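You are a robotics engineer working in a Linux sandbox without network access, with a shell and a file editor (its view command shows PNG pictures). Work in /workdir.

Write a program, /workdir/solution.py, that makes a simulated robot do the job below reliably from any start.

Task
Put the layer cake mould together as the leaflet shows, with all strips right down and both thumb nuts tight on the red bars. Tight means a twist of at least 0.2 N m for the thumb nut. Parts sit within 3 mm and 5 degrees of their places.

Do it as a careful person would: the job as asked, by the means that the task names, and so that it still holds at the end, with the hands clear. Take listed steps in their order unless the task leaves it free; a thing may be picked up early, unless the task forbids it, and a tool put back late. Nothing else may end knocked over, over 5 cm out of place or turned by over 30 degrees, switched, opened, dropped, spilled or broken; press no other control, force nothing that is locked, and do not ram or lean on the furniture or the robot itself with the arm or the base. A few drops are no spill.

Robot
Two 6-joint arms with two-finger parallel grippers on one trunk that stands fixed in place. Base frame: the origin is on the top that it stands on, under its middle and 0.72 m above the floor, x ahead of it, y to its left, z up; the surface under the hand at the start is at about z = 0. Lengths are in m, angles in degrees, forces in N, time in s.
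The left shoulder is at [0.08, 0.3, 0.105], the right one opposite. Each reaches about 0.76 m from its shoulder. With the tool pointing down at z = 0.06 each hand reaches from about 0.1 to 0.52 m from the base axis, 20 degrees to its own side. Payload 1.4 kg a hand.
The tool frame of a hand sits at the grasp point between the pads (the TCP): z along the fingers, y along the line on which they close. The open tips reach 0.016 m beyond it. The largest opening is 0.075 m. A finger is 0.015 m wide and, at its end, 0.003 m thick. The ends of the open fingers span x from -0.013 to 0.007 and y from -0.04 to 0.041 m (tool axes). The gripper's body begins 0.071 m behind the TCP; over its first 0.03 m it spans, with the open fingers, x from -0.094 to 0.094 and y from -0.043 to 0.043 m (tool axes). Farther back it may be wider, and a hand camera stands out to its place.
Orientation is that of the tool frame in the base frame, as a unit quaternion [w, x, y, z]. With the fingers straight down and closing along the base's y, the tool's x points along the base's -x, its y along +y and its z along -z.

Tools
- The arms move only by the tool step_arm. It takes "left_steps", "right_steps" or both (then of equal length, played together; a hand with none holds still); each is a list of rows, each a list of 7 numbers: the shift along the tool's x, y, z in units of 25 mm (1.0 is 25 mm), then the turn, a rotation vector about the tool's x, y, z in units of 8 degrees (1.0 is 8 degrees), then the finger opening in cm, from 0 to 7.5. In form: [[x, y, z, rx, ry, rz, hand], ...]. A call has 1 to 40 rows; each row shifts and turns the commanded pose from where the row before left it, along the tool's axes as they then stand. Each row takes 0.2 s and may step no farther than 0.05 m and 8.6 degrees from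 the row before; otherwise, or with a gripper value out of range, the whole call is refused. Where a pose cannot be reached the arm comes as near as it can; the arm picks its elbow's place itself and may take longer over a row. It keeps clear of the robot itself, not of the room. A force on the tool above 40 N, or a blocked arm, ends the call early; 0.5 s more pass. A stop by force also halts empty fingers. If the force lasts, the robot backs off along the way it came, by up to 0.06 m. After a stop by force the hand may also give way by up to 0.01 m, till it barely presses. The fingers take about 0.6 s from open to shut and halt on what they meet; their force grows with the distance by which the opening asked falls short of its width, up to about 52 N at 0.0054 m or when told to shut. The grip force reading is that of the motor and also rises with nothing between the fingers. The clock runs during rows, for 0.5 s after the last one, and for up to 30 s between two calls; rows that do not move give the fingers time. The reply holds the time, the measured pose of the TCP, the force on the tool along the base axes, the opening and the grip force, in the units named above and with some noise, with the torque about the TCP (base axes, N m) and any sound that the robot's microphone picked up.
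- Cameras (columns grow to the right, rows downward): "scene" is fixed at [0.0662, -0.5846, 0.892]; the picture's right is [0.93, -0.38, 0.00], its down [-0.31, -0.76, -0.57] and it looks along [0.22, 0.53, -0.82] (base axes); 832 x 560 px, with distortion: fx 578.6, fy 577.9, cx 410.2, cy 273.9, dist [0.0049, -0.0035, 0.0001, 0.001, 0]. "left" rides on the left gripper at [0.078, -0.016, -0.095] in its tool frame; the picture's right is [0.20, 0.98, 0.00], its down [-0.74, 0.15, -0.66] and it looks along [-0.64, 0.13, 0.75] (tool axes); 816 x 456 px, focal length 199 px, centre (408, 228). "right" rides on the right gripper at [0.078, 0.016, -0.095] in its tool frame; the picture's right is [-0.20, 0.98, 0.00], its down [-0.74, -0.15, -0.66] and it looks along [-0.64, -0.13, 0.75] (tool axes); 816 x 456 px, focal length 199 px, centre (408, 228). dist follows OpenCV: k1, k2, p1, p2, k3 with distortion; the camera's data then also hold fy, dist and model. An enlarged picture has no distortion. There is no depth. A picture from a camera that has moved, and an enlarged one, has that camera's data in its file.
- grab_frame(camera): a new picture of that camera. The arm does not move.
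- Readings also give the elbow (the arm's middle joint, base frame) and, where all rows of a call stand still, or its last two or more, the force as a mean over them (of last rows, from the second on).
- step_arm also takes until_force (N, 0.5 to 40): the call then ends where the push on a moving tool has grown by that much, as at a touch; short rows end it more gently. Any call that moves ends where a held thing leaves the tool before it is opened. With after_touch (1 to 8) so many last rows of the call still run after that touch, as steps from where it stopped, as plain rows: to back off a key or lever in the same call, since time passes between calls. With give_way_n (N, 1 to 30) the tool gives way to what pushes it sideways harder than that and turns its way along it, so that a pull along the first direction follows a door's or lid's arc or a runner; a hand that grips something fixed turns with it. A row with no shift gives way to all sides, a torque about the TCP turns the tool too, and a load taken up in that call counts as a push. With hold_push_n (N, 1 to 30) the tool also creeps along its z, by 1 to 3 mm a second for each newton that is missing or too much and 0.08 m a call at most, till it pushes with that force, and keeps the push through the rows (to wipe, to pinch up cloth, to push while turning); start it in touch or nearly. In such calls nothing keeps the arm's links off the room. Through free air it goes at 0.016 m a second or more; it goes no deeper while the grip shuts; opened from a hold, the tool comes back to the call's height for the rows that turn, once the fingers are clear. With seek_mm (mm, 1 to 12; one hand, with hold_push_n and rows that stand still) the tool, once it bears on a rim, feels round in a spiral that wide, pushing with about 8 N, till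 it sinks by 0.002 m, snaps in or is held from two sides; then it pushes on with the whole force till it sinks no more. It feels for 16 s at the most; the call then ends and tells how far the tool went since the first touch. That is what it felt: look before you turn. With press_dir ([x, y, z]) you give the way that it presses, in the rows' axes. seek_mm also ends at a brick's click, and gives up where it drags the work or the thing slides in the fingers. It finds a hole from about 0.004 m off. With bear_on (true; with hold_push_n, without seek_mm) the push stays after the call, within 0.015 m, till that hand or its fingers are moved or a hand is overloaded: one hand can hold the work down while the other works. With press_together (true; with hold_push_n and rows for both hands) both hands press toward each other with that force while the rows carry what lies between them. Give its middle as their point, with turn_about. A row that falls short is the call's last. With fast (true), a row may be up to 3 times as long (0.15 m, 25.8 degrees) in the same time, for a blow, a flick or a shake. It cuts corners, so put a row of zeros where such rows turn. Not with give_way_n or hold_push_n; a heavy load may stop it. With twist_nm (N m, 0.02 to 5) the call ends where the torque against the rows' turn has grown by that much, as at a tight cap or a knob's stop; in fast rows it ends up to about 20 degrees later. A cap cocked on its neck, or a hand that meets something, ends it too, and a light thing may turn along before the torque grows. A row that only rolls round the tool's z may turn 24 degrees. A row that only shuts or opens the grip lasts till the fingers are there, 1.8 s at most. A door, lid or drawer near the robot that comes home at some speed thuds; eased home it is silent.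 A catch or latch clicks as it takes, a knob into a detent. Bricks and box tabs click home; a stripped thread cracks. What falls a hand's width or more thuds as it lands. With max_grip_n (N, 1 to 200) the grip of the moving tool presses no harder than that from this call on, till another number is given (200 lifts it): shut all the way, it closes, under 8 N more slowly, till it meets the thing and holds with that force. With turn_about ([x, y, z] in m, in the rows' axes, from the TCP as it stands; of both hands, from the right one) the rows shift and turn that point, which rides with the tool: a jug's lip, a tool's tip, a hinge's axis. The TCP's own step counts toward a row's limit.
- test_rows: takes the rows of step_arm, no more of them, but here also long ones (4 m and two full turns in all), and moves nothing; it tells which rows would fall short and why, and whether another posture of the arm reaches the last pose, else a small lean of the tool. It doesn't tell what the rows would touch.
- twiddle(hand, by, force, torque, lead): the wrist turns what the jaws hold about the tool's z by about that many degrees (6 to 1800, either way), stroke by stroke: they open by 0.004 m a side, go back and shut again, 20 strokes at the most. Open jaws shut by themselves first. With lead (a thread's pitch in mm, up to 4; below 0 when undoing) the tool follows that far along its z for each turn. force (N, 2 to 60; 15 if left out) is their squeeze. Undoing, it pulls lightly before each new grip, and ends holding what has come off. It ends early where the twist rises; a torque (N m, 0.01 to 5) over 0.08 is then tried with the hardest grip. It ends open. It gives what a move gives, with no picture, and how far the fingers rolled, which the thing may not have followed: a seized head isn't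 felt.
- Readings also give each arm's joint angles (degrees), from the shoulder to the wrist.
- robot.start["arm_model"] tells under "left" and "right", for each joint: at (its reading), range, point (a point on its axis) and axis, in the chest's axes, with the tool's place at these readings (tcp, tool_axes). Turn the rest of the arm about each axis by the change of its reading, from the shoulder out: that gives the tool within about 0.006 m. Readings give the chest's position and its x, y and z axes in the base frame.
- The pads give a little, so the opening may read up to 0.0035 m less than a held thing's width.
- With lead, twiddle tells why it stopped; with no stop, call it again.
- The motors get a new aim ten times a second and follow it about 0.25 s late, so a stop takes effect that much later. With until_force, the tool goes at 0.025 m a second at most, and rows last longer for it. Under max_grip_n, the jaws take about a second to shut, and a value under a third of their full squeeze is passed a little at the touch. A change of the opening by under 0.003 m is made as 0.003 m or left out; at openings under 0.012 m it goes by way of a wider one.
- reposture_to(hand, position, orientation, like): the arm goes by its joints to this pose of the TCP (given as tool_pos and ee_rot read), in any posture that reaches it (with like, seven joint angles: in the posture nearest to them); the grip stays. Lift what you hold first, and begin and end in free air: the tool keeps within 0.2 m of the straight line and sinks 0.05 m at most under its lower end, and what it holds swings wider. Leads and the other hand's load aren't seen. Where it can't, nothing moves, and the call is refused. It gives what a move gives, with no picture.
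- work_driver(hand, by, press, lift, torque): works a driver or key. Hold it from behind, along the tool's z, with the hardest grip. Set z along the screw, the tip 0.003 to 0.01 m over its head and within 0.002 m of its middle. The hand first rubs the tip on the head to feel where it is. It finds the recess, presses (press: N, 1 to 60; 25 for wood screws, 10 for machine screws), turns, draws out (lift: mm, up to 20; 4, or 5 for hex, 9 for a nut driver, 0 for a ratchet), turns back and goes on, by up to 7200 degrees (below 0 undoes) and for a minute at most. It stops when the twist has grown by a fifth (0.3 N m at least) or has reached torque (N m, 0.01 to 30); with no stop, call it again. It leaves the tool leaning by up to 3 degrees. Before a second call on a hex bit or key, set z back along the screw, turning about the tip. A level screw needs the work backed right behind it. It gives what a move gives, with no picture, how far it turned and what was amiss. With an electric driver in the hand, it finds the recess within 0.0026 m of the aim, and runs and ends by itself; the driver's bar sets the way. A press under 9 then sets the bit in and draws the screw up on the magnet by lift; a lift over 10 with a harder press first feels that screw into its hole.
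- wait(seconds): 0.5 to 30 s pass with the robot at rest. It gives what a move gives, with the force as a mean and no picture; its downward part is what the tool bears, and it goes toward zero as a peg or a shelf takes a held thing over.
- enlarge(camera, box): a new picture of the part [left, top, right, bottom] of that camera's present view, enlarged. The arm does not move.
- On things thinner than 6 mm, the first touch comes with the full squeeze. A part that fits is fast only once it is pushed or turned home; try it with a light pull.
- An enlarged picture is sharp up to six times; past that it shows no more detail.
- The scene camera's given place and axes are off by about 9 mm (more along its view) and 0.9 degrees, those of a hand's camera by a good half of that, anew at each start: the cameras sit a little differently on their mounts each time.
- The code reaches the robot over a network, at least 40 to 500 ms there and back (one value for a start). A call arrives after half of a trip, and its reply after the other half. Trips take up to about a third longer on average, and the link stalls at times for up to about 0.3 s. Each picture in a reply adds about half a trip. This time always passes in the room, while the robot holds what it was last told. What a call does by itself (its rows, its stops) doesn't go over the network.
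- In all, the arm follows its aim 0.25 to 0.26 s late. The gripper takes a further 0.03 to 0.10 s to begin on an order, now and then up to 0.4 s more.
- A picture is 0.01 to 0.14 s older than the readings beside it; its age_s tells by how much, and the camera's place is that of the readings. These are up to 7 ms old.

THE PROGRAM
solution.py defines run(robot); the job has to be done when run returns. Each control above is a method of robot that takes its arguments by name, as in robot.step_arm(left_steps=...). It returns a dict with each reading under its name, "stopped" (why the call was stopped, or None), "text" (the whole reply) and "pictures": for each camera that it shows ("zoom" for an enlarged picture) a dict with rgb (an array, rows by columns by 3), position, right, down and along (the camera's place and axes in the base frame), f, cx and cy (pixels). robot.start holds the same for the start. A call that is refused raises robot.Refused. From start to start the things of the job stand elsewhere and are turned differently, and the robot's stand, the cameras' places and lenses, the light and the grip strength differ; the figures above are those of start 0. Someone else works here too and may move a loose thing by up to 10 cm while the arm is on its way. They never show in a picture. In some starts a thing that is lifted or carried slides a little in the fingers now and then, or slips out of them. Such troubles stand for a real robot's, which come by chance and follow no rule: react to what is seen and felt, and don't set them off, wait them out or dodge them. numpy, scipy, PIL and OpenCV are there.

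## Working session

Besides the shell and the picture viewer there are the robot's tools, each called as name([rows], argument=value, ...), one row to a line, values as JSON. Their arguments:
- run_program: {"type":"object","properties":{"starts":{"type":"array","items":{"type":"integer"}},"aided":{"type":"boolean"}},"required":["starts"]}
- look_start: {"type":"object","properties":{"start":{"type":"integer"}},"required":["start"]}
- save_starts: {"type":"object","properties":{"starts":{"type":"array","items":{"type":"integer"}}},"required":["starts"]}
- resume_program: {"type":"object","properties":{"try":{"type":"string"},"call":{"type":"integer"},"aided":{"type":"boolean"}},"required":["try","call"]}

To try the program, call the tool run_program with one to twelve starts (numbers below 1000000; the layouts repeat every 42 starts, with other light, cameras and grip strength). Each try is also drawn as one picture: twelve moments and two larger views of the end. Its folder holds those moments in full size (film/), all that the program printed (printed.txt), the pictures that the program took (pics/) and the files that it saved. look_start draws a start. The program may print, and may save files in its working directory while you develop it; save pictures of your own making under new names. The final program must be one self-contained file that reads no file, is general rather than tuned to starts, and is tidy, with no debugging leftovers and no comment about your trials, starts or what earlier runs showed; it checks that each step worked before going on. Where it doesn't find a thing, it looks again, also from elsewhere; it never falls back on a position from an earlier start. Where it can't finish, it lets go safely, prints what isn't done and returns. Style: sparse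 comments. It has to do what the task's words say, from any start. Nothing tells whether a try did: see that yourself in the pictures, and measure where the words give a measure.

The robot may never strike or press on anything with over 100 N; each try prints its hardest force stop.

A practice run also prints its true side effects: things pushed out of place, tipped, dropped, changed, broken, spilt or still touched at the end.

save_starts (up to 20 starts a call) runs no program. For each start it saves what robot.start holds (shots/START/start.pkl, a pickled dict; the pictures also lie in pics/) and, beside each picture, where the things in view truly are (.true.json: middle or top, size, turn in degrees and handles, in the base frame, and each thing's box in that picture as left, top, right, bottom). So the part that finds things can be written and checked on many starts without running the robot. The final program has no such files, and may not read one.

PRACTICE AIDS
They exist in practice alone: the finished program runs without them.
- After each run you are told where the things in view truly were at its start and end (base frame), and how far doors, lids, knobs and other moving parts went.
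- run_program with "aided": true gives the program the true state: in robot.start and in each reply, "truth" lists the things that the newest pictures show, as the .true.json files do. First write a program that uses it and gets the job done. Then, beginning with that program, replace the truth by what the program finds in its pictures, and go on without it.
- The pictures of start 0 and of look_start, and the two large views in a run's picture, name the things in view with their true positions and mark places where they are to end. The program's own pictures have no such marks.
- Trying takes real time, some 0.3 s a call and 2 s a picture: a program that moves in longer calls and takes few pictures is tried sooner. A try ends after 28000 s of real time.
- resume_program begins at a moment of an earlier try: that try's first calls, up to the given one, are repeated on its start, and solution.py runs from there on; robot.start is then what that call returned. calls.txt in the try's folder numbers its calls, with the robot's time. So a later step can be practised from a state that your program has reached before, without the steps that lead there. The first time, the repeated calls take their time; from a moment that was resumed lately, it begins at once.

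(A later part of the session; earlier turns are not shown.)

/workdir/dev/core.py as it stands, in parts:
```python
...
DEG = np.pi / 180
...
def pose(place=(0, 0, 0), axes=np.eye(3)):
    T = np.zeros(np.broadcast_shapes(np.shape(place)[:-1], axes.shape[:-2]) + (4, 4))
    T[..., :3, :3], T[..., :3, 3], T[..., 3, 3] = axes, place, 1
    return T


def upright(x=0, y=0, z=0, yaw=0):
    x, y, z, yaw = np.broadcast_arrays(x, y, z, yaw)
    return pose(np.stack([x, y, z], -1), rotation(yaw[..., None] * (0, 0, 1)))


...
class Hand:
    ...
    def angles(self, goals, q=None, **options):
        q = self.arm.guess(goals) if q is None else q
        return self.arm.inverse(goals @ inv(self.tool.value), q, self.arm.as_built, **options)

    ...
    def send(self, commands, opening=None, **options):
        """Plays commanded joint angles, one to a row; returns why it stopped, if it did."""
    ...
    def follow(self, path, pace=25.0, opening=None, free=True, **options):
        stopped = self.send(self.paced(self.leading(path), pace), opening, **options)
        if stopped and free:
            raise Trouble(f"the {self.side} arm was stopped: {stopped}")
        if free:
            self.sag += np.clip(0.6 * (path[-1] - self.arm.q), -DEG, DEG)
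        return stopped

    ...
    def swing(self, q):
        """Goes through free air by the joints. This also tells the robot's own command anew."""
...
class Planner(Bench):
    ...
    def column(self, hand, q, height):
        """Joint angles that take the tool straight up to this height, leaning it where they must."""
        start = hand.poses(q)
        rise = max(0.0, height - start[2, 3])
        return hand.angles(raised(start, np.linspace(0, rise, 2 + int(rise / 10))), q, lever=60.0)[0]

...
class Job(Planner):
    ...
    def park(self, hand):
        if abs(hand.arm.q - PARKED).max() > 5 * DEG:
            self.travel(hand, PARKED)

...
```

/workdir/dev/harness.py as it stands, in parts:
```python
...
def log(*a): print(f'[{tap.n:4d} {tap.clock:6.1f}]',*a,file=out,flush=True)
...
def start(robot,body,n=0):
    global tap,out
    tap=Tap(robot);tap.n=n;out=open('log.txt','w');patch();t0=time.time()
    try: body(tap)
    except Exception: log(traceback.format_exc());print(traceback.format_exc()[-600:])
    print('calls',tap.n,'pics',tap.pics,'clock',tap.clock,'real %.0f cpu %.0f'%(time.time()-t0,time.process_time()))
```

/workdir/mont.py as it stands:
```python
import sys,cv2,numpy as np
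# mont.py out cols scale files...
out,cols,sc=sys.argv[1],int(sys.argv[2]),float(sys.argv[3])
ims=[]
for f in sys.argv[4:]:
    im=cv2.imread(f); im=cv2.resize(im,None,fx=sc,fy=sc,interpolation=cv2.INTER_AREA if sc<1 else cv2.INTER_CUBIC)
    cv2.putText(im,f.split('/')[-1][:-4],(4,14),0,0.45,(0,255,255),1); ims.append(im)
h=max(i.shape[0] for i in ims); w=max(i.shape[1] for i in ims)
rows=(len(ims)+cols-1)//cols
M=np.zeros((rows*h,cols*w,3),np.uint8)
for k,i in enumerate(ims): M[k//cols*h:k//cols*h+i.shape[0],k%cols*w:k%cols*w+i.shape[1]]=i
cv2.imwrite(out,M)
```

```bash
cd /workdir/runs/008_start8; cut -c1-230 log.txt | head -150; wc -l /workdir/dev/core.py
```

```text
[   1    1.6]   follow left miss [ 0.1   0.06 -0.15 -0.09 -0.03 -0.25] [ 0.93  0.49  0.15 -0.04  0.18 -0.35] F [ 0.6  0.1 -1.2]
[   2    3.4]   swing left [-30. -25. 113.  75.  90.   0.] miss [-0.2   0.1   0.32 -0.09 -0.2   1.3 ] sag [-0.1   0.12  0.17 -0.12 -0.17  0.89]
[   3    4.8]   follow right miss [-0.12 -0.03 -0.19  0.06 -0.    0.02] [ 0.45  0.68  0.9  -0.    0.17 -0.14] F [-1.2 -0.6 -1.6]
[   4    6.5]   swing right [-30. -25. 113.  75.  90.   0.] miss [-0.18  0.02  0.24  0.   -1.01 -0.4 ] sag [-0.22 -0.    0.08  0.03 -0.81 -0.3 ]
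[   5    6.5]   confirm scene base plate True blur 15.2 moved [-12.37  -9.28   0.     0.02  -0.02  -2.14] like 1.95 b0.87/996 tool 
[   5    6.5]   confirm scene cross strip holder True blur 6.4 moved [ 0.97  2.88  0.02 -0.01  0.01 -0.8 ] like 1.56 c0.80/211 c0.79/194 c0.77/194 c0.74/194 tool 
[   5    6.5]   confirm scene clamp bar True blur 9.5 moved [-0.8  -1.13 -0.    0.   -0.    0.26] like 1.90 c0.88/238 tool 
[   5    6.5]   confirm scene clamp bar True blur 9.2 moved [ 0.45 -1.2   0.02  0.   -0.01  0.59] like 1.77 c0.88/238 tool 
[   5    6.5]   confirm scene thumb nut True blur 6.2 moved [ 0.39  0.   -0.    0.    0.    0.01] like 2.00 t0.87/110 tool 
[   5    6.5]   confirm scene thumb nut True blur 6.2 moved [ 0.16  0.07 -0.01  0.    0.   -0.01] like 2.00 t0.86/109 tool 
[   7    6.5] fingers left True 0.7699536432281266 [ 4.68  2.3  -3.71  0.05 -0.03 -0.25]
[   8   15.1]   swing left [ 75. -20.  92.  78.  90.   0.] miss [ 0.13 -0.76 -0.24  0.41  0.18 -2.  ] sag [-0.   -0.49 -0.03  0.21 -0.03 -0.7 ]
[   9   15.1]   confirm left base plate True blur 28.8 moved [0.63 5.47 0.   0.   0.   0.2 ] like 1.77 b0.74/996 tool [ 0.01  0.03 -0.    0.    0.   -0.  ]
[   9   15.1]   confirm left cross strip holder True blur 0.4 moved [-0.46  0.25 -0.05 -0.    0.01 -0.02] like 0.82 c0.69/205 c0.61/194 c0.56/194 c0.35/194 tool [ 0.01  0.03 -0.    0.    0.   -0.  ]
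[   9   15.1]   confirm left clamp bar True blur 0.3 moved [ 0.28  0.1  -0.   -0.    0.02  0.13] like 0.90 c0.81/238 tool [ 0.01  0.03 -0.    0.    0.   -0.  ]
[   9   15.1]   confirm left thumb nut True blur 0.6 moved [ 0.06 -0.1  -0.01 -0.   -0.   -0.01] like 1.67 t0.80/109 tool [ 0.01  0.03 -0.    0.    0.   -0.  ]
[   9   15.1]   confirm left thumb nut True blur 0.2 moved [ 0.06 -0.1  -0.02 -0.   -0.   -0.01] like 1.71 t0.80/109 tool [ 0.01  0.03 -0.    0.    0.   -0.  ]
[  10   18.6]   swing left [  75.  -20.   92.   78.   90. -100.] miss [-0.27  0.61  0.22 -0.29 -0.12  0.6 ] sag [-0.22  0.    0.15 -0.02 -0.13 -0.22]
[  11   18.6]   confirm left base plate True blur 1.6 moved [ 0.66 -0.48  0.    0.02 -0.01  0.01] like 1.95 b0.83/991 tool [-0.23  0.12  0.08 -0.01 -0.01  0.01]
[  11   18.6]   confirm left cross strip holder True blur 0.3 moved [-0.51  0.14 -0.01 -0.   -0.   -0.01] like 1.34 c0.65/156 c0.77/194 c0.73/194 c0.67/194 tool [-0.16  0.05  0.08 -0.01 -0.01  0.02]
[  11   18.6]   confirm left clamp bar True blur 0.5 moved [-0.25 -0.48  0.05  0.01 -0.02 -0.03] like 1.21 c0.86/238 tool [-0.12  0.08  0.07 -0.01 -0.02  0.01]
[  12   22.7]   swing left [ 60.   0.  84.  78.  90. 100.] miss [ 0.08 -0.19 -0.21  0.09  0.01  0.  ] sag [-0.15 -0.15 -0.01  0.05 -0.12 -0.22]
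[  13   22.7]   confirm left base plate True blur 2.9 moved [-0.75  1.59  0.   -0.   -0.    0.12] like 1.89 b0.82/985 tool [-0.14 -0.19 -0.03  0.02  0.    0.09]
[  13   22.7]   confirm left clamp bar True blur 0.7 moved [ 0.2   0.46 -0.01 -0.    0.02 -0.  ] like 1.38 c0.87/238 tool [-0.15 -0.2  -0.03  0.02  0.    0.1 ]
[  13   22.7]   confirm left clamp bar True blur 1.0 moved [-0.07 -0.01  0.02  0.   -0.   -0.01] like 1.10 c0.87/162 tool [-0.16 -0.21 -0.03  0.02  0.    0.11]
[  13   22.7]   confirm left thumb nut True blur 0.3 moved [-0.62 -0.34 -0.03  0.   -0.   -0.  ] like 1.79 t0.83/109 tool [-0.15 -0.2  -0.03  0.02  0.01  0.11]
[  14   26.8]   swing left [-15. -20. 114.  78.  90. -50.] miss [ 0.03  0.38 -0.01 -0.18 -0.43  0.41] sag [-0.13  0.15 -0.02 -0.09 -0.46  0.1 ]
[  15   26.8]   confirm left base plate False blur 4.7 moved [-0.  0. -0.  0. -0.  0.] like 0.28 b0.60/970 tool [-0. -0. -0.  0.  0.  0.]
[  15   26.8]   confirm left cross strip holder False blur 7.0 moved [ 0. -0.  0. -0. -0. -0.] like -0.00 c0.70/168 c0.74/194 c0.70/194 c0.72/194 tool [-0. -0. -0.  0.  0.  0.]
[  15   26.8]   confirm left clamp bar True blur 4.5 moved [-0.71 -3.47  0.02 -0.    0.01  0.11] like 0.81 c0.82/238 tool [-0.08 -0.03 -0.01  0.01 -0.01 -0.01]
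[  15   26.8]   confirm left thumb nut True blur 0.9 moved [ 0.62 -0.21 -0.01  0.    0.   -0.04] like 1.38 t0.78/110 tool [-0.05 -0.03 -0.03  0.01 -0.02  0.02]
[  15   26.8]   confirm left long strip holder True blur 7.1 moved [-0.09  1.44 -0.   -0.02 -0.04 -1.6 ] like 1.10 l0.79/171 l0.82/162 l0.83/113 l0.81/164 l0.78/239 tool [-0.06 -0.03 -0.04  0.01 -0.02  0.03]
[  15   26.8]   confirm left cross strip holder True blur 7.6 moved [-18.25   1.49   0.23  -0.06  -0.18   1.8 ] like 0.59 c0.72/168 c0.73/194 c0.69/194 c0.71/194 tool [-0.06 -0.04  0.02 -0.   -0.02  0.01]
[  16   30.6]   swing left [-30. -25. 113.  75.  90.   0.] miss [-0.12 -0.1   0.19 -0.21  0.62  0.4 ] sag [-0.22  0.07  0.13 -0.26  0.03  0.42]
[  18   30.6] fingers right True 0.8742015737652762 [-2.37 -2.66 10.32  0.08 -0.1  -0.08]
[  19   35.0]   swing right [ 45. -20. 104.  78.  90.   0.] miss [ 0.27 -0.29 -0.28  0.2   1.52  0.49] sag [-0.   -0.23 -0.15  0.2   0.4   0.09]
[  20   35.0]   confirm right base plate True blur 31.2 moved [-1.69 -3.84  0.    0.01 -0.    0.4 ] like 2.00 b0.84/982 tool [ 0.03  0.02  0.01  0.   -0.    0.  ]
[  20   35.0]   confirm right long strip holder True blur 0.7 moved [ 0.86  0.06  0.02  0.    0.03 -0.06] like 0.85 l0.72/162 l0.40/28 l0.83/60 l0.85/224 l0.80/224 tool [ 0.03  0.02  0.01  0.   -0.    0.  ]
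[  20   35.0]   confirm right clamp bar True blur 0.6 moved [ 0.03  0.64 -0.08 -0.   -0.01  0.03] like 1.12 c0.89/219 tool [ 0.03  0.02  0.01  0.   -0.    0.  ]
[  20   35.0]   confirm right clamp bar True blur 0.8 moved [-0.05  0.03  0.01  0.    0.02  0.02] like 1.58 c0.88/238 tool [ 0.03  0.02  0.01  0.   -0.    0.  ]
[  20   35.0]   confirm right thumb nut True blur 0.2 moved [ 0.34 -0.18 -0.08 -0.   -0.    0.01] like 1.33 t0.79/109 tool [ 0.03  0.02  0.01  0.   -0.    0.  ]
[  20   35.0]   confirm right thumb nut True blur 0.2 moved [-0.15  0.   -0.04  0.    0.   -0.01] like 1.33 t0.83/108 tool [ 0.03  0.02  0.01  0.   -0.    0.  ]
[  21   38.1]   swing right [ 15. -20.  92.  78.  90. -50.] miss [-0.32  0.64 -0.21  0.36 -0.99 -0.61] sag [-0.26  0.28 -0.32  0.49 -0.39 -0.4 ]
[  22   38.1]   confirm right base plate True blur 5.0 moved [-1.07 -4.37 -0.    0.    0.01  0.44] like 1.64 b0.80/987 tool [ 0.09 -0.03  0.02 -0.   -0.   -0.03]
[  22   38.1]   confirm right long strip holder True blur 0.3 moved [-0.   -0.04 -0.01  0.04  0.04 -0.04] like 1.21 l0.75/250 l0.78/205 l0.82/224 l0.88/224 l0.87/224 tool [ 0.09 -0.02  0.02 -0.   -0.01 -0.02]
[  22   38.1]   confirm right clamp bar True blur 0.4 moved [ 0.31  0.09 -0.04  0.   -0.   -0.01] like 1.62 c0.88/238 tool [ 0.1  -0.01  0.03  0.   -0.01 -0.03]
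[  22   38.1]   confirm right clamp bar True blur 0.6 moved [-0.15 -0.    0.01  0.    0.    0.  ] like 1.15 c0.89/141 tool [ 0.1  -0.02  0.03 -0.   -0.01 -0.03]
[  22   38.1]   confirm right thumb nut True blur 0.2 moved [ 0.1  -0.19 -0.03 -0.   -0.   -0.01] like 1.04 t0.78/110 tool [ 0.11 -0.01  0.03  0.   -0.01 -0.03]
[  22   38.1]   confirm right thumb nut True blur 0.2 moved [-0.03 -0.02 -0.    0.    0.   -0.  ] like 1.79 t0.83/111 tool [ 0.11 -0.01  0.03  0.   -0.01 -0.03]
[  23   41.6]   swing right [   0.   40.   44.   78.   90. -100.] miss [ 0.41  0.09  0.38 -1.22  0.7   0.2 ] sag [ 0.07  0.35 -0.02 -0.49  0.17 -0.24]
[  24   41.6]   confirm right base plate True blur 3.4 moved [ 0.37 -1.24  0.    0.01 -0.    0.14] like 0.63 b0.82/606 tool [ 0.02  0.2   0.05  0.03  0.02 -0.02]
[  24   41.6]   confirm right clamp bar True blur 1.3 moved [-0.01  0.06  0.01 -0.   -0.02 -0.05] like 1.85 c0.84/238 tool [-0.01  0.23  0.05  0.03  0.01 -0.02]
[  24   41.6]   confirm right thumb nut True blur 0.4 moved [ 0.14 -0.07 -0.01 -0.   -0.   -0.  ] like 1.00 t0.78/109 tool [-0.01  0.23  0.05  0.03  0.01 -0.02]
[  25   45.3]   swing right [ 60. -20.  92.  78.  90.  50.] miss [-0.1  -0.1  -0.46  1.84 -0.2   0.19] sag [-0.    0.26 -0.38  0.98  0.01 -0.08]
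[  26   45.3]   confirm right base plate True blur 1.5 moved [-0.03 -0.46 -0.01 -0.01 -0.02  0.12] like 1.83 b0.80/965 tool [ 0.19  0.46 -0.02 -0.02  0.02  0.  ]
[  26   45.3]   confirm right long strip holder True blur 0.4 moved [ 0.38  0.01 -0.    0.   -0.01  0.02] like 1.20 l0.83/175 l0.85/240 l0.84/232 l0.85/230 l0.82/229 tool [ 0.16  0.51  0.02 -0.    0.02  0.  ]
[  26   45.3]   confirm right cross strip holder True blur 1.4 moved [-1.09  0.92 -0.09  0.01  0.13  0.14] like 1.15 c0.55/87 c0.64/194 c0.69/148 c0.48/92 tool [ 0.06  0.44  0.06 -0.01  0.03 -0.02]
[  26   45.3]   confirm right clamp bar True blur 0.3 moved [-0.09  0.12 -0.01 -0.    0.01  0.02] like 0.73 c0.87/206 tool [ 0.04  0.46  0.05 -0.01  0.04 -0.01]
[  26   45.3]   confirm right clamp bar True blur 0.3 moved [-0.21  0.29  0.02  0.    0.01  0.05] like 1.52 c0.88/238 tool [ 0.05  0.48  0.04 -0.01  0.03  0.  ]
[  26   45.3]   confirm right thumb nut True blur 0.1 moved [-0.02  0.08 -0.    0.   -0.    0.  ] like 1.54 t0.86/110 tool [ 0.05  0.48  0.04 -0.01  0.03  0.  ]
[  26   45.3] base plate [214.6  -41.59   0.13] yaw 125.4 truth ([0.22, -0.045, 0.039], 123.0)
[  26   45.3] long strip holder [266.22 239.92   0.  ] yaw 88.5 truth ([0.281, 0.235, 0.011], -94.0)
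[  26   45.3] cross strip holder [ 216.94 -320.46    0.17] yaw 104.4 truth ([0.214, -0.332, 0.011], -77.0)
[  26   45.3] clamp bar [ 497.29 -187.92   -0.14] yaw -88.8 truth ([0.497, -0.202, 0.008], 89.0)
[  26   45.3] clamp bar [ 410.98 -318.39    0.2 ] yaw -87.7 truth ([0.407, -0.329, 0.008], 90.0)
[  26   45.3] thumb nut [512.39  99.12  -0.08] yaw 15.3 truth ([0.523, 0.085, 0.008], 67.0)
[  26   45.3] thumb nut [465.39 -41.76  -0.09] yaw 136.4 truth ([0.471, -0.054, 0.008], -18.0)
[  26   45.3] leaflet [580.49  -1.34   0.  ] yaw 1.5 truth None
[  26   45.3] left offsets [-1.55  0.27  1.57  3.72 -0.74 -0.36  0.   -0.02  0.23  2.47  0.    0.  ] base [ 5.2   2.3  -0.49  0.4  -1.04  0.  ] mount [ 4.62  2.38 -3.68 -0.12 -0.13 -0.39]
[  26   45.3] right offsets [ 1.8   0.11 -0.36 -1.98 -0.65  0.45  0.    0.18 -0.06  0.04  0.04  0.  ] base [-6.   -2.68 -2.49  0.07 -0.69 -0.  ] mount [-2.4  -2.61 10.34  0.22 -0.14  0.  ]
[  26   45.3] SNAPSHOT 
[  26   45.3] plan long strip 0.43 left lean 0 [15.5 -0.  44. ]
[  27   50.2]   swing right [-30. -25. 113.  75.  90.   0.] miss [-0.49 -0.09  0.41 -0.61 -0.51 -0.3 ] sag [-0.4   0.2  -0.05  0.5  -0.4  -0.32]
[  28   51.9]   swing left [  2.3   -1.11 104.61  71.69  90.37  89.59] miss [ 0.17  0.05 -0.15  0.77 -0.13 -0.4 ] sag [-0.09  0.11  0.01  0.36 -0.07  0.1 ]
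[  29   53.9]   follow left miss [ 0.01 -0.45 -0.11 -0.36  0.07 -0.08] [ 0.16  1.83  2.28 -0.9   0.08 -0.1 ] F [0.3 0.9 1.3]
[  30   53.9]   confirm left long strip holder True blur 1.2 moved [-0.28  0.31  0.02  0.02  0.06 -0.01] like 0.85 l0.67/92 l0.84/190 l0.81/167 l0.79/239 l0.76/245 tool [-0.32 -0.14 -0.15  0.   -0.05 -0.02]
[  31   56.7]   follow left miss [ 0.06 -0.11 -0.03 -0.23 -0.08 -0.17] [-0.5   1.    0.66 -0.37 -0.07 -0.23] F [-0.8  1.3  2.2]
[  32   56.7]   confirm left long strip holder True blur 0.9 moved [-0.06  0.03  0.01  0.02  0.02 -0.01] like 0.59 l0.69/70 l0.82/198 l0.78/144 l0.77/218 l0.76/245 tool [-0.22 -0.07  0.01  0.02 -0.05  0.02]
[  33   59.6]   follow left miss [-0.07 -0.27  0.23 -0.19 -0.16  0.09] [-0.16 -0.12  0.3  -0.23 -0.15  0.16] F [0.5 0.3 1.5]
[  33   59.6]   settle left [-0.01 -0.07  0.3  -0.24 -0.13  0.15]
[  34   61.4]   grip left 0 gap 4.0 57.7
[  35   63.4]   follow left miss [ 0.22  0.13  0.05 -0.04  0.28  0.36] [-0.18 -0.06 -1.    0.15  0.28  0.15] F [-1.4  0.2 -3.8]
[  36   65.5]   follow left miss [ 0.12  0.2  -0.2   0.14 -0.01  0.11] [-0.55  0.32  0.02  0.14 -0.01 -0.01] F [-5.  -0.4 -3.7]
[  37   67.4]   swing left [56.89 32.47 53.58 83.   89.72  1.14] miss [-0.2   0.27 -0.09  0.34  0.31 -0.26] sag [-0.04  0.02 -0.1   0.22  0.25  0.07]
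[  38   69.1]   follow left miss [-0.16  0.15 -0.18  0.06 -0.35  0.  ] [ 0.42 -0.02 -0.24 -0.35 -0.03  0.16] F [ 3.8 -8.3  2.6]
[  39   69.1]   confirm left base plate True blur 3.7 moved [0.49 0.34 0.   0.   0.01 0.02] like 1.20 b0.83/654 l0.79/135 tool [ 0.15  0.32  0.18 -0.03  0.01  0.04]
[  39   69.1]   held [  15.84    0.17   42.71   -0.04   -0.12 -179.97]
[  40   72.2]   follow left miss [-0.08 -0.34  0.15 -0.28 -0.18 -0.12] [ 0.71 -0.05  1.43 -0.19  0.46 -0.05] F [ 4.1 -6.5  1.5]
[  45   85.4]   settle left [-0.11  0.07  0.05  0.04 -0.08  0.11]
[  46   85.4]   confirm left base plate True blur 3.9 moved [ 0.27 -0.04 -0.    0.01  0.   -0.  ] like 1.18 b0.79/612 l0.77/134 tool [-0.1   0.95  0.02 -0.03  0.01 -0.  ]
[  46   85.4]   held [  15.91    0.21   42.78   -0.16   -0.07 -180.  ]
[  47   89.1]   settle left [ 0.22 -0.27  0.63  0.14  0.13 -0.23]
[  48   89.1]   confirm left base plate True blur 3.0 moved [ 0.07  0.   -0.    0.    0.   -0.  ] like 1.17 b0.81/611 l0.80/135 tool [-0.06  1.01  0.09 -0.03  0.03 -0.03]
[  48   89.1]   held [ 15.99   0.18  42.84   0.31  -0.07 179.97]
[  53  103.2]   settle left [-0.96 -0.74 -0.96 -0.06 -0.26  0.01]
[  54  103.2]   confirm left base plate True blur 3.0 moved [ 0.07 -0.03 -0.    0.    0.   -0.  ] like 1.17 b0.81/610 l0.78/136 tool [-0.18  0.8  -0.02 -0.02  0.01 -0.02]
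[  54  103.2]   held [ 16.05   0.17  42.9    0.45  -0.15 179.94]
[  59  117.5]   settle left [-0.28 -0.21 -0.28  0.09 -0.16 -0.11]
[  60  117.5]   confirm left base plate True blur 3.4 moved [ 0.01 -0.05 -0.    0.    0.   -0.  ] like 1.17 b0.81/611 l0.78/137 tool [-0.18  0.2  -0.01 -0.01  0.01  0.02]
[  60  117.5]   held [ 16.09   0.17  42.94   0.57  -0.19 179.92]
[  61  120.7]   follow left miss [-0.13  0.05 -0.11  0.16 -0.1  -0.04] [-0.18 -0.63  0.21 -0.09 -0.1   0.09] F [ 2.1 -3.1  2.2]
[  61  120.7] lowered long strip off [ 0.18 -0.63 -1.25  0.09 -0.1  -0.08] F [ 2.1 -3.1  2.2] lag [ 0.09  0.7   0.49 -0.19  0.27 -0.06] gap 4.0 truth ([0.276, -0.007, 0.041], 123.0, 1, [0.018, 0.064])
[  62  124.0] pressed long strip off [ 0.78 -0.66 -2.51 -0.03 -0.12 -0.02] F [ 0.  -0.6  5.1] lag [ 0.09  1.33  0.8  -1.79  0.13  0.  ] gap 4.0 truth ([0.276, -0.007, 0.041], 123.0, 1, [0.018, 0.064])
[  63  127.2] pressed long strip off [ 0.9  -0.6  -2.78 -0.02 -0.12 -0.01] F [0.8 0.8 3.4] lag [ 0.05  1.46  0.82 -1.95  0.01  0.01] gap 4.0 truth ([0.276, -0.007, 0.041], 123.0, 1, [0.018, 0.064])
[  64  128.6] relaxed long strip off [ 0.51 -0.77 -1.76  0.09 -0.1   0.02] F [ 3.  -4.9  0.7] lag [-0.07  0.09  0.09 -0.2  -0.11 -0.1 ] gap 4.0 truth ([0.276, -0.007, 0.041], 123.0, 1, [0.018, 0.064])
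[  65  130.4]   grip left 20 gap 20.1 0.0
[  66  132.5]   follow left miss [ 0.19  0.19  0.16 -0.22  0.08  0.04] [ 0.11  1.01 -1.97  0.08 -0.13 -0.14] F [-1.7  1.8 -2.6]
[  67  132.5]   confirm left base plate True blur 2.7 moved [ 0.   -0.02 -0.    0.    0.   -0.  ] like 1.18 b0.79/640 l0.79/202 tool [-0.03 -0.27  0.16 -0.02  0.01  0.06]
[  67  132.5] released long strip off [ 0.08  0.17 -2.51 -0.18 -0.14 -0.03] F [-1.7  1.8 -2.6] lag [-0.09 -0.36 -0.91  0.52 -0.07 -0.21] gap 20.1 truth ([0.276, -0.007, 0.031], 123.0, 0, [0.009, 0.053])
[  67  132.5] SNAPSHOT 
[  67  132.5] plan long strip 0.35 left lean 0 [-15.5   0.   44. ]
[  68  135.6]   follow left miss [-0.    0.46 -0.14  0.1   0.02  0.06] [ 0.25 -0.08 -2.33  0.03 -0.41  0.07] F [-5.9  7.9 -4.8]
[  69  137.5]   swing left [ 30.01  -4.06 107.04  71.69  89.55 -62.79] miss [-0.08 -0.55  0.34 -0.01 -0.16 -0.09] sag [-0.06 -0.06 -0.02 -0.01 -0.09 -0.22]
[  70  138.8]   follow left miss [-0.1  -0.14  0.15 -0.08  0.04  0.08] [-0.66  0.21 -0.08  0.08 -0.    0.18] F [ 1.8 -1.1  3.5]
[  71  138.8]   confirm left long strip holder True blur 0.9 moved [ 0.18 -0.15 -0.   -0.03 -0.02 -0.  ] like 0.99 l0.77/98 l0.84/193 l0.79/200 l0.77/203 tool [-0.01  0.29 -0.2   0.03 -0.01  0.01]
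[  72  141.7]   follow left miss [ 0.02 -0.3   0.04 -0.08  0.11  0.1 ] [-0.08 -0.26  0.98  0.34  0.05  0.08] F [ 0.3 -0.7  2. ]
[  73  141.7]   confirm left long strip holder True blur 0.8 moved [ 0.13 -0.14 -0.   -0.04 -0.02 -0.01] like 0.71 l0.79/82 l0.80/199 l0.79/165 l0.81/199 tool [-0.12  0.22 -0.27  0.05 -0.03  0.  ]
[  74  144.6]   follow left miss [-0.13  0.06 -0.08 -0.08 -0.12 -0.  ] [ 0.15 -0.65 -0.03  0.03  0.16  0.13] F [-0.4  0.2  2.5]
[  74  144.6]   settle left [ 0.22 -0.78  0.14  0.    0.18  0.12]
[  75  146.5]   grip left 0 gap 4.0 58.3
[  76  148.5]   follow left miss [ 0.09  0.32 -0.07  0.17 -0.07  0.13] [ 0.28  0.79 -0.9  -0.41 -0.13  0.05] F [-1.2  0.8 -3.6]
[  77  150.5]   follow left miss [ 0.3   0.11 -0.19  0.05  0.06  0.33] [ 1.3  -0.    0.43  0.06 -0.03  0.03] F [-5.   1.5 -3. ]
[  78  152.5]   swing left [62.87 32.44 52.65 83.   89.13  7.32] miss [-0.15  0.17 -0.44  0.39  0.54  0.01] sag [-0.07  0.1  -0.46  0.29  0.34  0.18]
[  79  154.1]   follow left miss [-0.21  0.66  0.5  -0.39 -0.34 -0.39] [-0.   -0.91 -6.25 -0.25 -0.79 -0.15] F [ 2.5 -4.6  3.4]
[  80  154.1]   confirm left base plate True blur 1.8 moved [ 0.06 -0.02 -0.    0.    0.    0.  ] like 1.25 b0.83/598 l0.76/136 l0.77/204 tool [ 0.02  0.34 -0.04 -0.02  0.01  0.05]
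[  80  154.1]   held [14.34  0.1  43.66  0.01  0.39 -0.04]
[  81  157.0]   follow left miss [-0.12 -0.8  -0.12  0.17 -0.21  0.02] [ 0.4   0.02  5.7  -0.3   0.71  0.12] F [-1.5  3.7 -1. ]
[  86  170.3]   settle left [ 0.31  0.43 -0.21  0.03 -0.15 -0.11]
[  87  170.3]   confirm left base plate True blur 2.6 moved [ 0.02 -0.03  0.    0.    0.   -0.  ] like 1.13 b0.82/458 l0.77/137 l0.79/174 tool [-0.05  0.07  0.11 -0.01  0.01  0.06]
[  87  170.3]   held [14.27  0.04 43.86  0.15  0.38 -0.05]
[  88  173.7]   follow left miss [ 0.    0.28  0.11 -0.09  0.12  0.02] [-0.32 -0.43 -2.3   0.16 -0.29  0.03] F [ 1.6 -1.9  3. ]
[  88  173.7] lowered long strip off [-0.51  0.58  1.27  0.16  0.29 -0.01] F [ 1.6 -1.9  3. ] lag [ 0.25  0.93  0.71 -0.44  0.52  0.24] gap 4.0 truth ([0.238, -0.031, 0.04], -57.0, 0, [0.017, 0.063])
[  89  176.9] pressed long strip off [-4.27  0.76 -0.99  0.19  0.97  0.01] F [0.1 1.8 3.3] lag [ 0.04  1.37  0.69 -0.95  0.16 -0.  ] gap 4.0 truth ([0.238, -0.031, 0.04], -57.0, 0, [0.017, 0.063])
[  90  180.1] pressed long strip off [-4.25  0.56 -1.23  0.18  0.94  0.03] F [-0.4  2.4  4.3] lag [ 0.06  1.49  0.83 -1.91  0.21  0.01] gap 4.0 truth ([0.238, -0.031, 0.04], -57.0, 0, [0.017, 0.063])
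[  91  181.5] relaxed long strip off [-4.28  0.67 -0.04  0.19  1.05  0.02] F [-0.5 -0.3 -0.5] lag [-0.01  0.15  0.04 -0.09  0.   -0.  ] gap 4.0 truth ([0.238, -0.031, 0.04], -57.0, 0, [0.017, 0.063])
[  92  183.4]   grip left 20 gap 20.1 0.0
[  93  185.5]   follow left miss [ 0.29 -0.07  0.95 -0.83  0.08  0.05] [-0.8   1.58 -3.73  0.08 -0.05 -0.24] F [-2.8  5.2 -3. ]
[  94  185.5]   confirm left base plate True blur 2.5 moved [ 0.01 -0.02  0.    0.   -0.   -0.  ] like 1.14 b0.83/528 l0.77/166 l0.74/207 tool [ 0.07 -0.33  0.25 -0.01  0.    0.07]
[  94  185.5] released long strip off [-3.81 -0.02 -0.74  0.37  1.04  0.13] F [-2.8  5.2 -3. ] lag [-0.12 -0.48 -0.46  0.18  0.   -0.17] gap 20.1 truth ([0.24, -0.034, 0.033], -56.0, 1, [0.009, 0.057])
[  94  185.5] SNAPSHOT 
[  94  185.5] plan long strip 0.39 left lean 0 [-15.5   0.   44. ]
[  95  188.5]   follow left miss [ 0.05  0.37 -0.17  0.18  0.02  0.05] [-0.11  0.28 -1.68  0.06 -0.38  0.01] F [-4.5  8.7 -5. ]
[  96  190.5]   swing left [ 35.   -12.18 113.92  72.4   89.79 -57.64] miss [-0.22  0.25 -0.05 -0.01 -0.6   0.06] sag [ 0.09  0.05  0.07 -0.19 -0.38  0.15]
[  97  191.7]   follow left miss [-0.22  0.05 -0.32  0.26  0.6  -0.14] [-1.99 -1.58  1.6   0.32 -0.51  0.08] F [-1.4  0.5 -0.2]
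[  98  191.7]   confirm left long strip holder True blur 0.8 moved [ 0.06 -0.06  0.   -0.01 -0.01  0.  ] like 1.14 l0.62/157 l0.81/194 l0.79/193 tool [-0.19  0.   -0.06  0.01 -0.01  0.03]
[  99  194.6]   follow left miss [-0.18 -0.24  0.05 -0.17  0.05 -0.36] [-0.37 -1.09  0.51  0.33  0.15 -0.18] F [ 0.  -1.   1.5]
[ 100  194.6]   confirm left long strip holder True blur 0.8 moved [ 0.03 -0.02  0.01 -0.02 -0.01 -0.01] like 0.86 l0.63/151 l0.79/199 l0.75/164 tool [-0.23 -0.02  0.    0.02 -0.04 -0.03]
[ 101  197.4]   follow left miss [-0.26 -0.44  0.15  0.04 -0.09 -0.2 ] [-0.95  0.18  0.71  0.16  0.21  0.06] F [-0.7 -0.6  1.6]
[ 101  197.4]   settle left [-0.8   0.19  0.71  0.14  0.23  0.08]
[ 102  199.3]   grip left 0 gap 4.0 57.8
1170 /workdir/dev/core.py
```

```bash
cd /workdir/runs/008_start8; tail -n +151 log.txt | cut -c1-230 | head -24; ls; python3 /workdir/mont.py /workdir/tmp/a.png 2 0.6 o0015_base*.jpg o0032*.jpg o0060*.jpg o0067*.jpg
```

```text
[ 103  201.3]   follow left miss [ 0.29  0.31  0.12 -0.09 -0.08  0.42] [ 0.91  1.15 -1.52 -0.33 -0.11  0.13] F [ 0.  -1.9 -3.4]
[ 104  203.2]   follow left miss [ 0.25 -0.12 -0.17  0.06  0.11  0.34] [0.67 0.18 1.14 0.25 0.02 0.09] F [-4.8  2.  -4.9]
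[ 105  205.1]   swing left [68.7  33.76 50.22 83.   89.11 13.31] miss [-0.02  0.17 -0.02  0.05  0.71  0.01] sag [-0.01 -0.07 -0.05 -0.09  0.54  0.19]
[ 106  206.8]   follow left miss [-0.06  1.18  0.14  0.07 -0.45 -0.17] [-0.76  0.42 -8.15 -0.14 -1.44 -0.08] F [ 0.5 -0.7  1.6]
[ 107  206.8]   confirm left base plate True blur 1.8 moved [ 0.04  0.    0.   -0.   -0.    0.  ] like 0.53 b0.80/482 l0.75/136 l0.76/252 l0.77/200 tool [-0.04  0.63 -0.12 -0.04  0.01 -0.  ]
[ 107  206.8]   held [14.79  0.17 43.08 -0.06 -0.    0.01]
[ 108  210.1]   follow left miss [-0.01 -0.51 -0.19  0.23 -0.13 -0.06] [ 0.08  0.41  4.22 -0.23  0.42 -0.07] F [ 0.8 -0.6  1.6]
[ 112  220.8]   settle left [ 0.04 -0.29 -0.15 -0.03  0.1   0.03]
[ 113  220.8]   confirm left base plate False blur 2.3 moved [ 0.  0.  0.  0. -0.  0.] like 0.37 b0.79/433 l0.78/136 l0.74/250 l0.77/168 tool [-0.    0.04 -0.01 -0.    0.   -0.  ]
[ 113  220.8] Traceback (most recent call last):
  File "/workdir/dev/harness.py", line 91, in start
    try: body(tap)
         ~~~~^^^^^
  File "solution.py", line 7, in body
    job.fit(p,upright(0,y,GROOVE_FLOOR));H.snapshot(job)
    ~~~~~~~^^^^^^^^^^^^^^^^^^^^^^^^^^^^^
  File "/workdir/dev/core.py", line 1164, in fit
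    self.bring(hand, target)
    ~~~~~~~~~~^^^^^^^^^^^^^^
  File "/workdir/dev/core.py", line 1131, in bring
    self.check(hand, self.plate)
    ~~~~~~~~~~^^^^^^^^^^^^^^^^^^
  File "/workdir/dev/harness.py", line 56, in g
    r=f(self,*a,**k);after(self,r,*a,**k);return r
calls.txt
film
film.png
log.txt
o0005_baseplate.jpg
o0005_clampbar.jpg
o0005_crossstri.jpg
o0005_thumbnut.jpg
o0007_fingers.jpg
o0009_baseplate.jpg
o0009_clampbar.jpg
o0009_crossstri.jpg
o0009_thumbnut.jpg
o0011_baseplate.jpg
o0011_clampbar.jpg
o0011_crossstri.jpg
o0013_baseplate.jpg
o0013_clampbar.jpg
o0013_thumbnut.jpg
o0015_baseplate.jpg
o0015_clampbar.jpg
o0015_crossstri.jpg
o0015_longstrip.jpg
o0015_thumbnut.jpg
o0018_fingers.jpg
o0020_baseplate.jpg
o0020_clampbar.jpg
o0020_longstrip.jpg
o0020_thumbnut.jpg
o0022_baseplate.jpg
o0022_clampbar.jpg
o0022_longstrip.jpg
o0022_thumbnut.jpg
o0024_baseplate.jpg
o0024_clampbar.jpg
o0024_thumbnut.jpg
o0026_baseplate.jpg
o0026_clampbar.jpg
o0026_crossstri.jpg
o0026_longstrip.jpg
o0026_thumbnut.jpg
o0030_longstrip.jpg
o0032_longstrip.jpg
o0039_baseplate.jpg
o0046_baseplate.jpg
o0048_baseplate.jpg
o0054_baseplate.jpg
o0060_baseplate.jpg
o0067_baseplate.jpg
o0071_longstrip.jpg
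o0073_longstrip.jpg
o0080_baseplate.jpg
o0087_baseplate.jpg
o0094_baseplate.jpg
o0098_longstrip.jpg
o0100_longstrip.jpg
o0107_baseplate.jpg
o0113_baseplate.jpg
pics
printed.txt
solution.py
state0026.pkl
state0067.pkl
state0094.pkl
```

View /workdir/tmp/a.png

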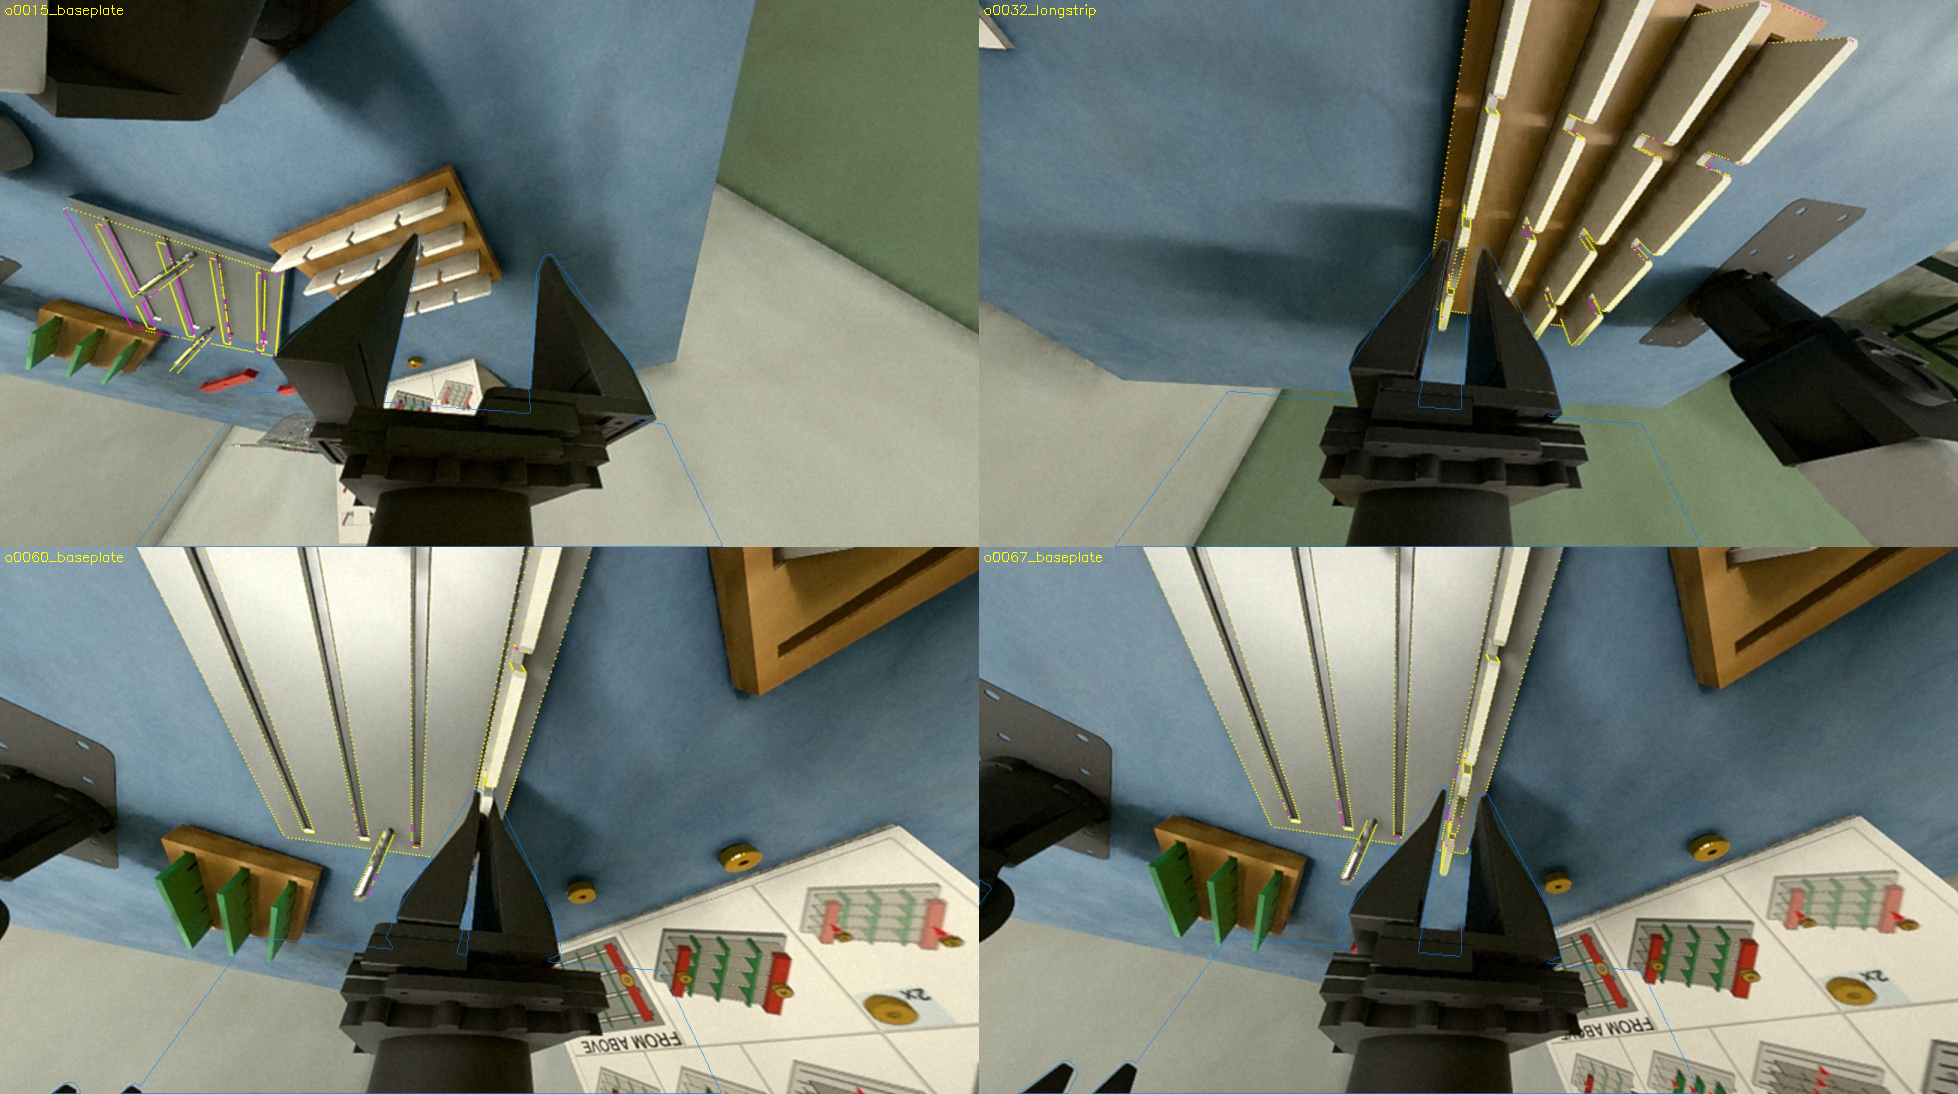

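```bash
cat > /workdir/solution.py <<'E'
import sys; sys.path.insert(0,'/workdir/dev')
import harness as H
from core import *
def body(robot):
    job=Job(robot);h=job.hands[0];job.park(job.hands[1])
    A=np.array([30,-4,107,72,90,-60.])*DEG
    for k,(top,pace) in enumerate([(83,25),(83,25),(83,10),(80,25),(80,25),(80,10)]):
        h.arm.high[3]=top*DEG
        goal=h.angles(upright(220,-50,105,2.1)@pose(axes=np.diag([1.,-1,-1])))[0]
        col=job.column(h,goal,155)
        h.sag*=0;h.swing(A);h.sag*=0;h.swing(col[-1]);h.sag*=0
        if k%3==1:
            for i in range(2): h.send([h.command]*3);H.log('still',(col[-1]-h.arm.q)/DEG)
        if k%3==0: H.log(col/DEG)
        h.follow(col[::-1],pace);h.send([h.command]*3);H.log('still',(col[0]-h.arm.q)/DEG,(h.command-h.arm.q)/DEG)
        h.sag*=0;h.follow(col,pace)
def run(robot): H.start(robot,body)
E
```

```text
(no output)
```

run_program(starts=[8,9])

```text
start 8: the program ran to its end; ended at 64 s after 36 calls; force stops 0; side effects: none; picture: runs/009_start8/film.png
truly, at the start (base frame, m): mould base plate middle [0.22, -0.045, 0.039], turned 123.0 degrees; long mould strip middle [0.221, 0.238, 0.031], turned -94.0 degrees; long mould strip middle [0.261, 0.236, 0.031], turned -94.0 degrees; long mould strip middle [0.301, 0.233, 0.031], turned -94.0 degrees; long mould strip middle [0.341, 0.231, 0.031], turned -94.0 degrees; cross mould strip middle [0.175, -0.341, 0.029], turned -77.0 degrees; cross mould strip middle [0.214, -0.332, 0.029], turned -77.0 degrees; cross mould strip middle [0.253, -0.324, 0.029], turned -77.0 degrees; clamp bar middle [0.407, -0.329, 0.008], turned 90.0 degrees; clamp bar middle [0.497, -0.202, 0.008], turned 89.0 degrees; thumb nut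 middle [0.471, -0.054, 0.008], turned -18.0 degrees; thumb nut middle [0.523, 0.085, 0.008], turned 67.0 degrees; long strip holder middle [0.281, 0.235, 0.011], turned -94.0 degrees; cross strip holder middle [0.214, -0.332, 0.011], turned -77.0 degrees; sieve middle [0.67, -0.49, 0.046], turned -100.0 degrees; leaflet middle [0.682, -0.011, 0.133], turned -88.0 degrees
truly, at the end (base frame, m): mould base plate middle [0.22, -0.045, 0.039], turned 123.0 degrees; long mould strip middle [0.221, 0.238, 0.031], turned -94.0 degrees; long mould strip middle [0.261, 0.236, 0.031], turned -94.0 degrees; long mould strip middle [0.301, 0.233, 0.031], turned -94.0 degrees; long mould strip middle [0.341, 0.231, 0.031], turned -94.0 degrees; cross mould strip middle [0.175, -0.341, 0.029], turned -77.0 degrees; cross mould strip middle [0.214, -0.332, 0.029], turned -77.0 degrees; cross mould strip middle [0.253, -0.324, 0.029], turned -77.0 degrees; clamp bar middle [0.407, -0.329, 0.008], turned 90.0 degrees; clamp bar middle [0.497, -0.202, 0.008], turned 89.0 degrees; thumb nut middle [0.471, -0.054, 0.008], turned -18.0 degrees; thumb nut middle [0.523, 0.085, 0.008], turned 67.0 degrees; cross strip holder middle [0.214, -0.332, 0.011], turned -77.0 degrees; long strip holder middle [0.281, 0.235, 0.011], turned -94.0 degrees
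calls 36 pics 0 clock 63.5 real 35 cpu 1

start 9: the program ran to its end; ended at 60 s after 36 calls; force stops 0; side effects: none; picture: runs/009_start9/film.png
truly, at the start (base frame, m): mould base plate middle [0.372, -0.06, 0.039], turned -113.0 degrees; long mould strip middle [0.277, 0.243, 0.031], turned -60.0 degrees; long mould strip middle [0.311, 0.263, 0.031], turned -60.0 degrees; long mould strip middle [0.346, 0.283, 0.031], turned -60.0 degrees; long mould strip middle [0.38, 0.303, 0.031], turned -60.0 degrees; cross mould strip middle [0.224, -0.317, 0.029], turned -100.0 degrees; cross mould strip middle [0.263, -0.324, 0.029], turned -100.0 degrees; cross mould strip middle [0.302, -0.33, 0.029], turned -100.0 degrees; clamp bar middle [0.362, -0.379, 0.008], turned -90.0 degrees; clamp bar middle [0.453, -0.3, 0.008], turned -95.0 degrees; thumb nut middle [0.505, 0.165, 0.008], turned -45.0 degrees; thumb nut middle [0.586, 0.219, 0.008], turned -4.0 degrees; long strip holder middle [0.328, 0.273, 0.011], turned -60.0 degrees; cross strip holder middle [0.263, -0.324, 0.011], turned -100.0 degrees; sieve middle [0.67, -0.49, 0.046], turned -100.0 degrees; leaflet middle [0.662, -0.053, 0.133], turned -91.0 degrees
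truly, at the end (base frame, m): mould base plate middle [0.372, -0.06, 0.039], turned -113.0 degrees; long mould strip middle [0.277, 0.243, 0.031], turned -60.0 degrees; long mould strip middle [0.311, 0.263, 0.031], turned -60.0 degrees; long mould strip middle [0.346, 0.283, 0.031], turned -60.0 degrees; long mould strip middle [0.38, 0.303, 0.031], turned -60.0 degrees; cross mould strip middle [0.224, -0.317, 0.029], turned -100.0 degrees; cross mould strip middle [0.263, -0.324, 0.029], turned -100.0 degrees; cross mould strip middle [0.302, -0.33, 0.029], turned -100.0 degrees; clamp bar middle [0.362, -0.379, 0.008], turned -90.0 degrees; clamp bar middle [0.453, -0.3, 0.008], turned -95.0 degrees; thumb nut middle [0.505, 0.165, 0.008], turned -45.0 degrees; thumb nut middle [0.586, 0.219, 0.008], turned -4.0 degrees; cross strip holder middle [0.263, -0.324, 0.011], turned -100.0 degrees; long strip holder middle [0.328, 0.273, 0.011], turned -60.0 degrees; leaflet middle [0.662, -0.053, 0.133], turned -91.0 degrees
calls 36 pics 0 clock 59.5 real 32 cpu 1
```

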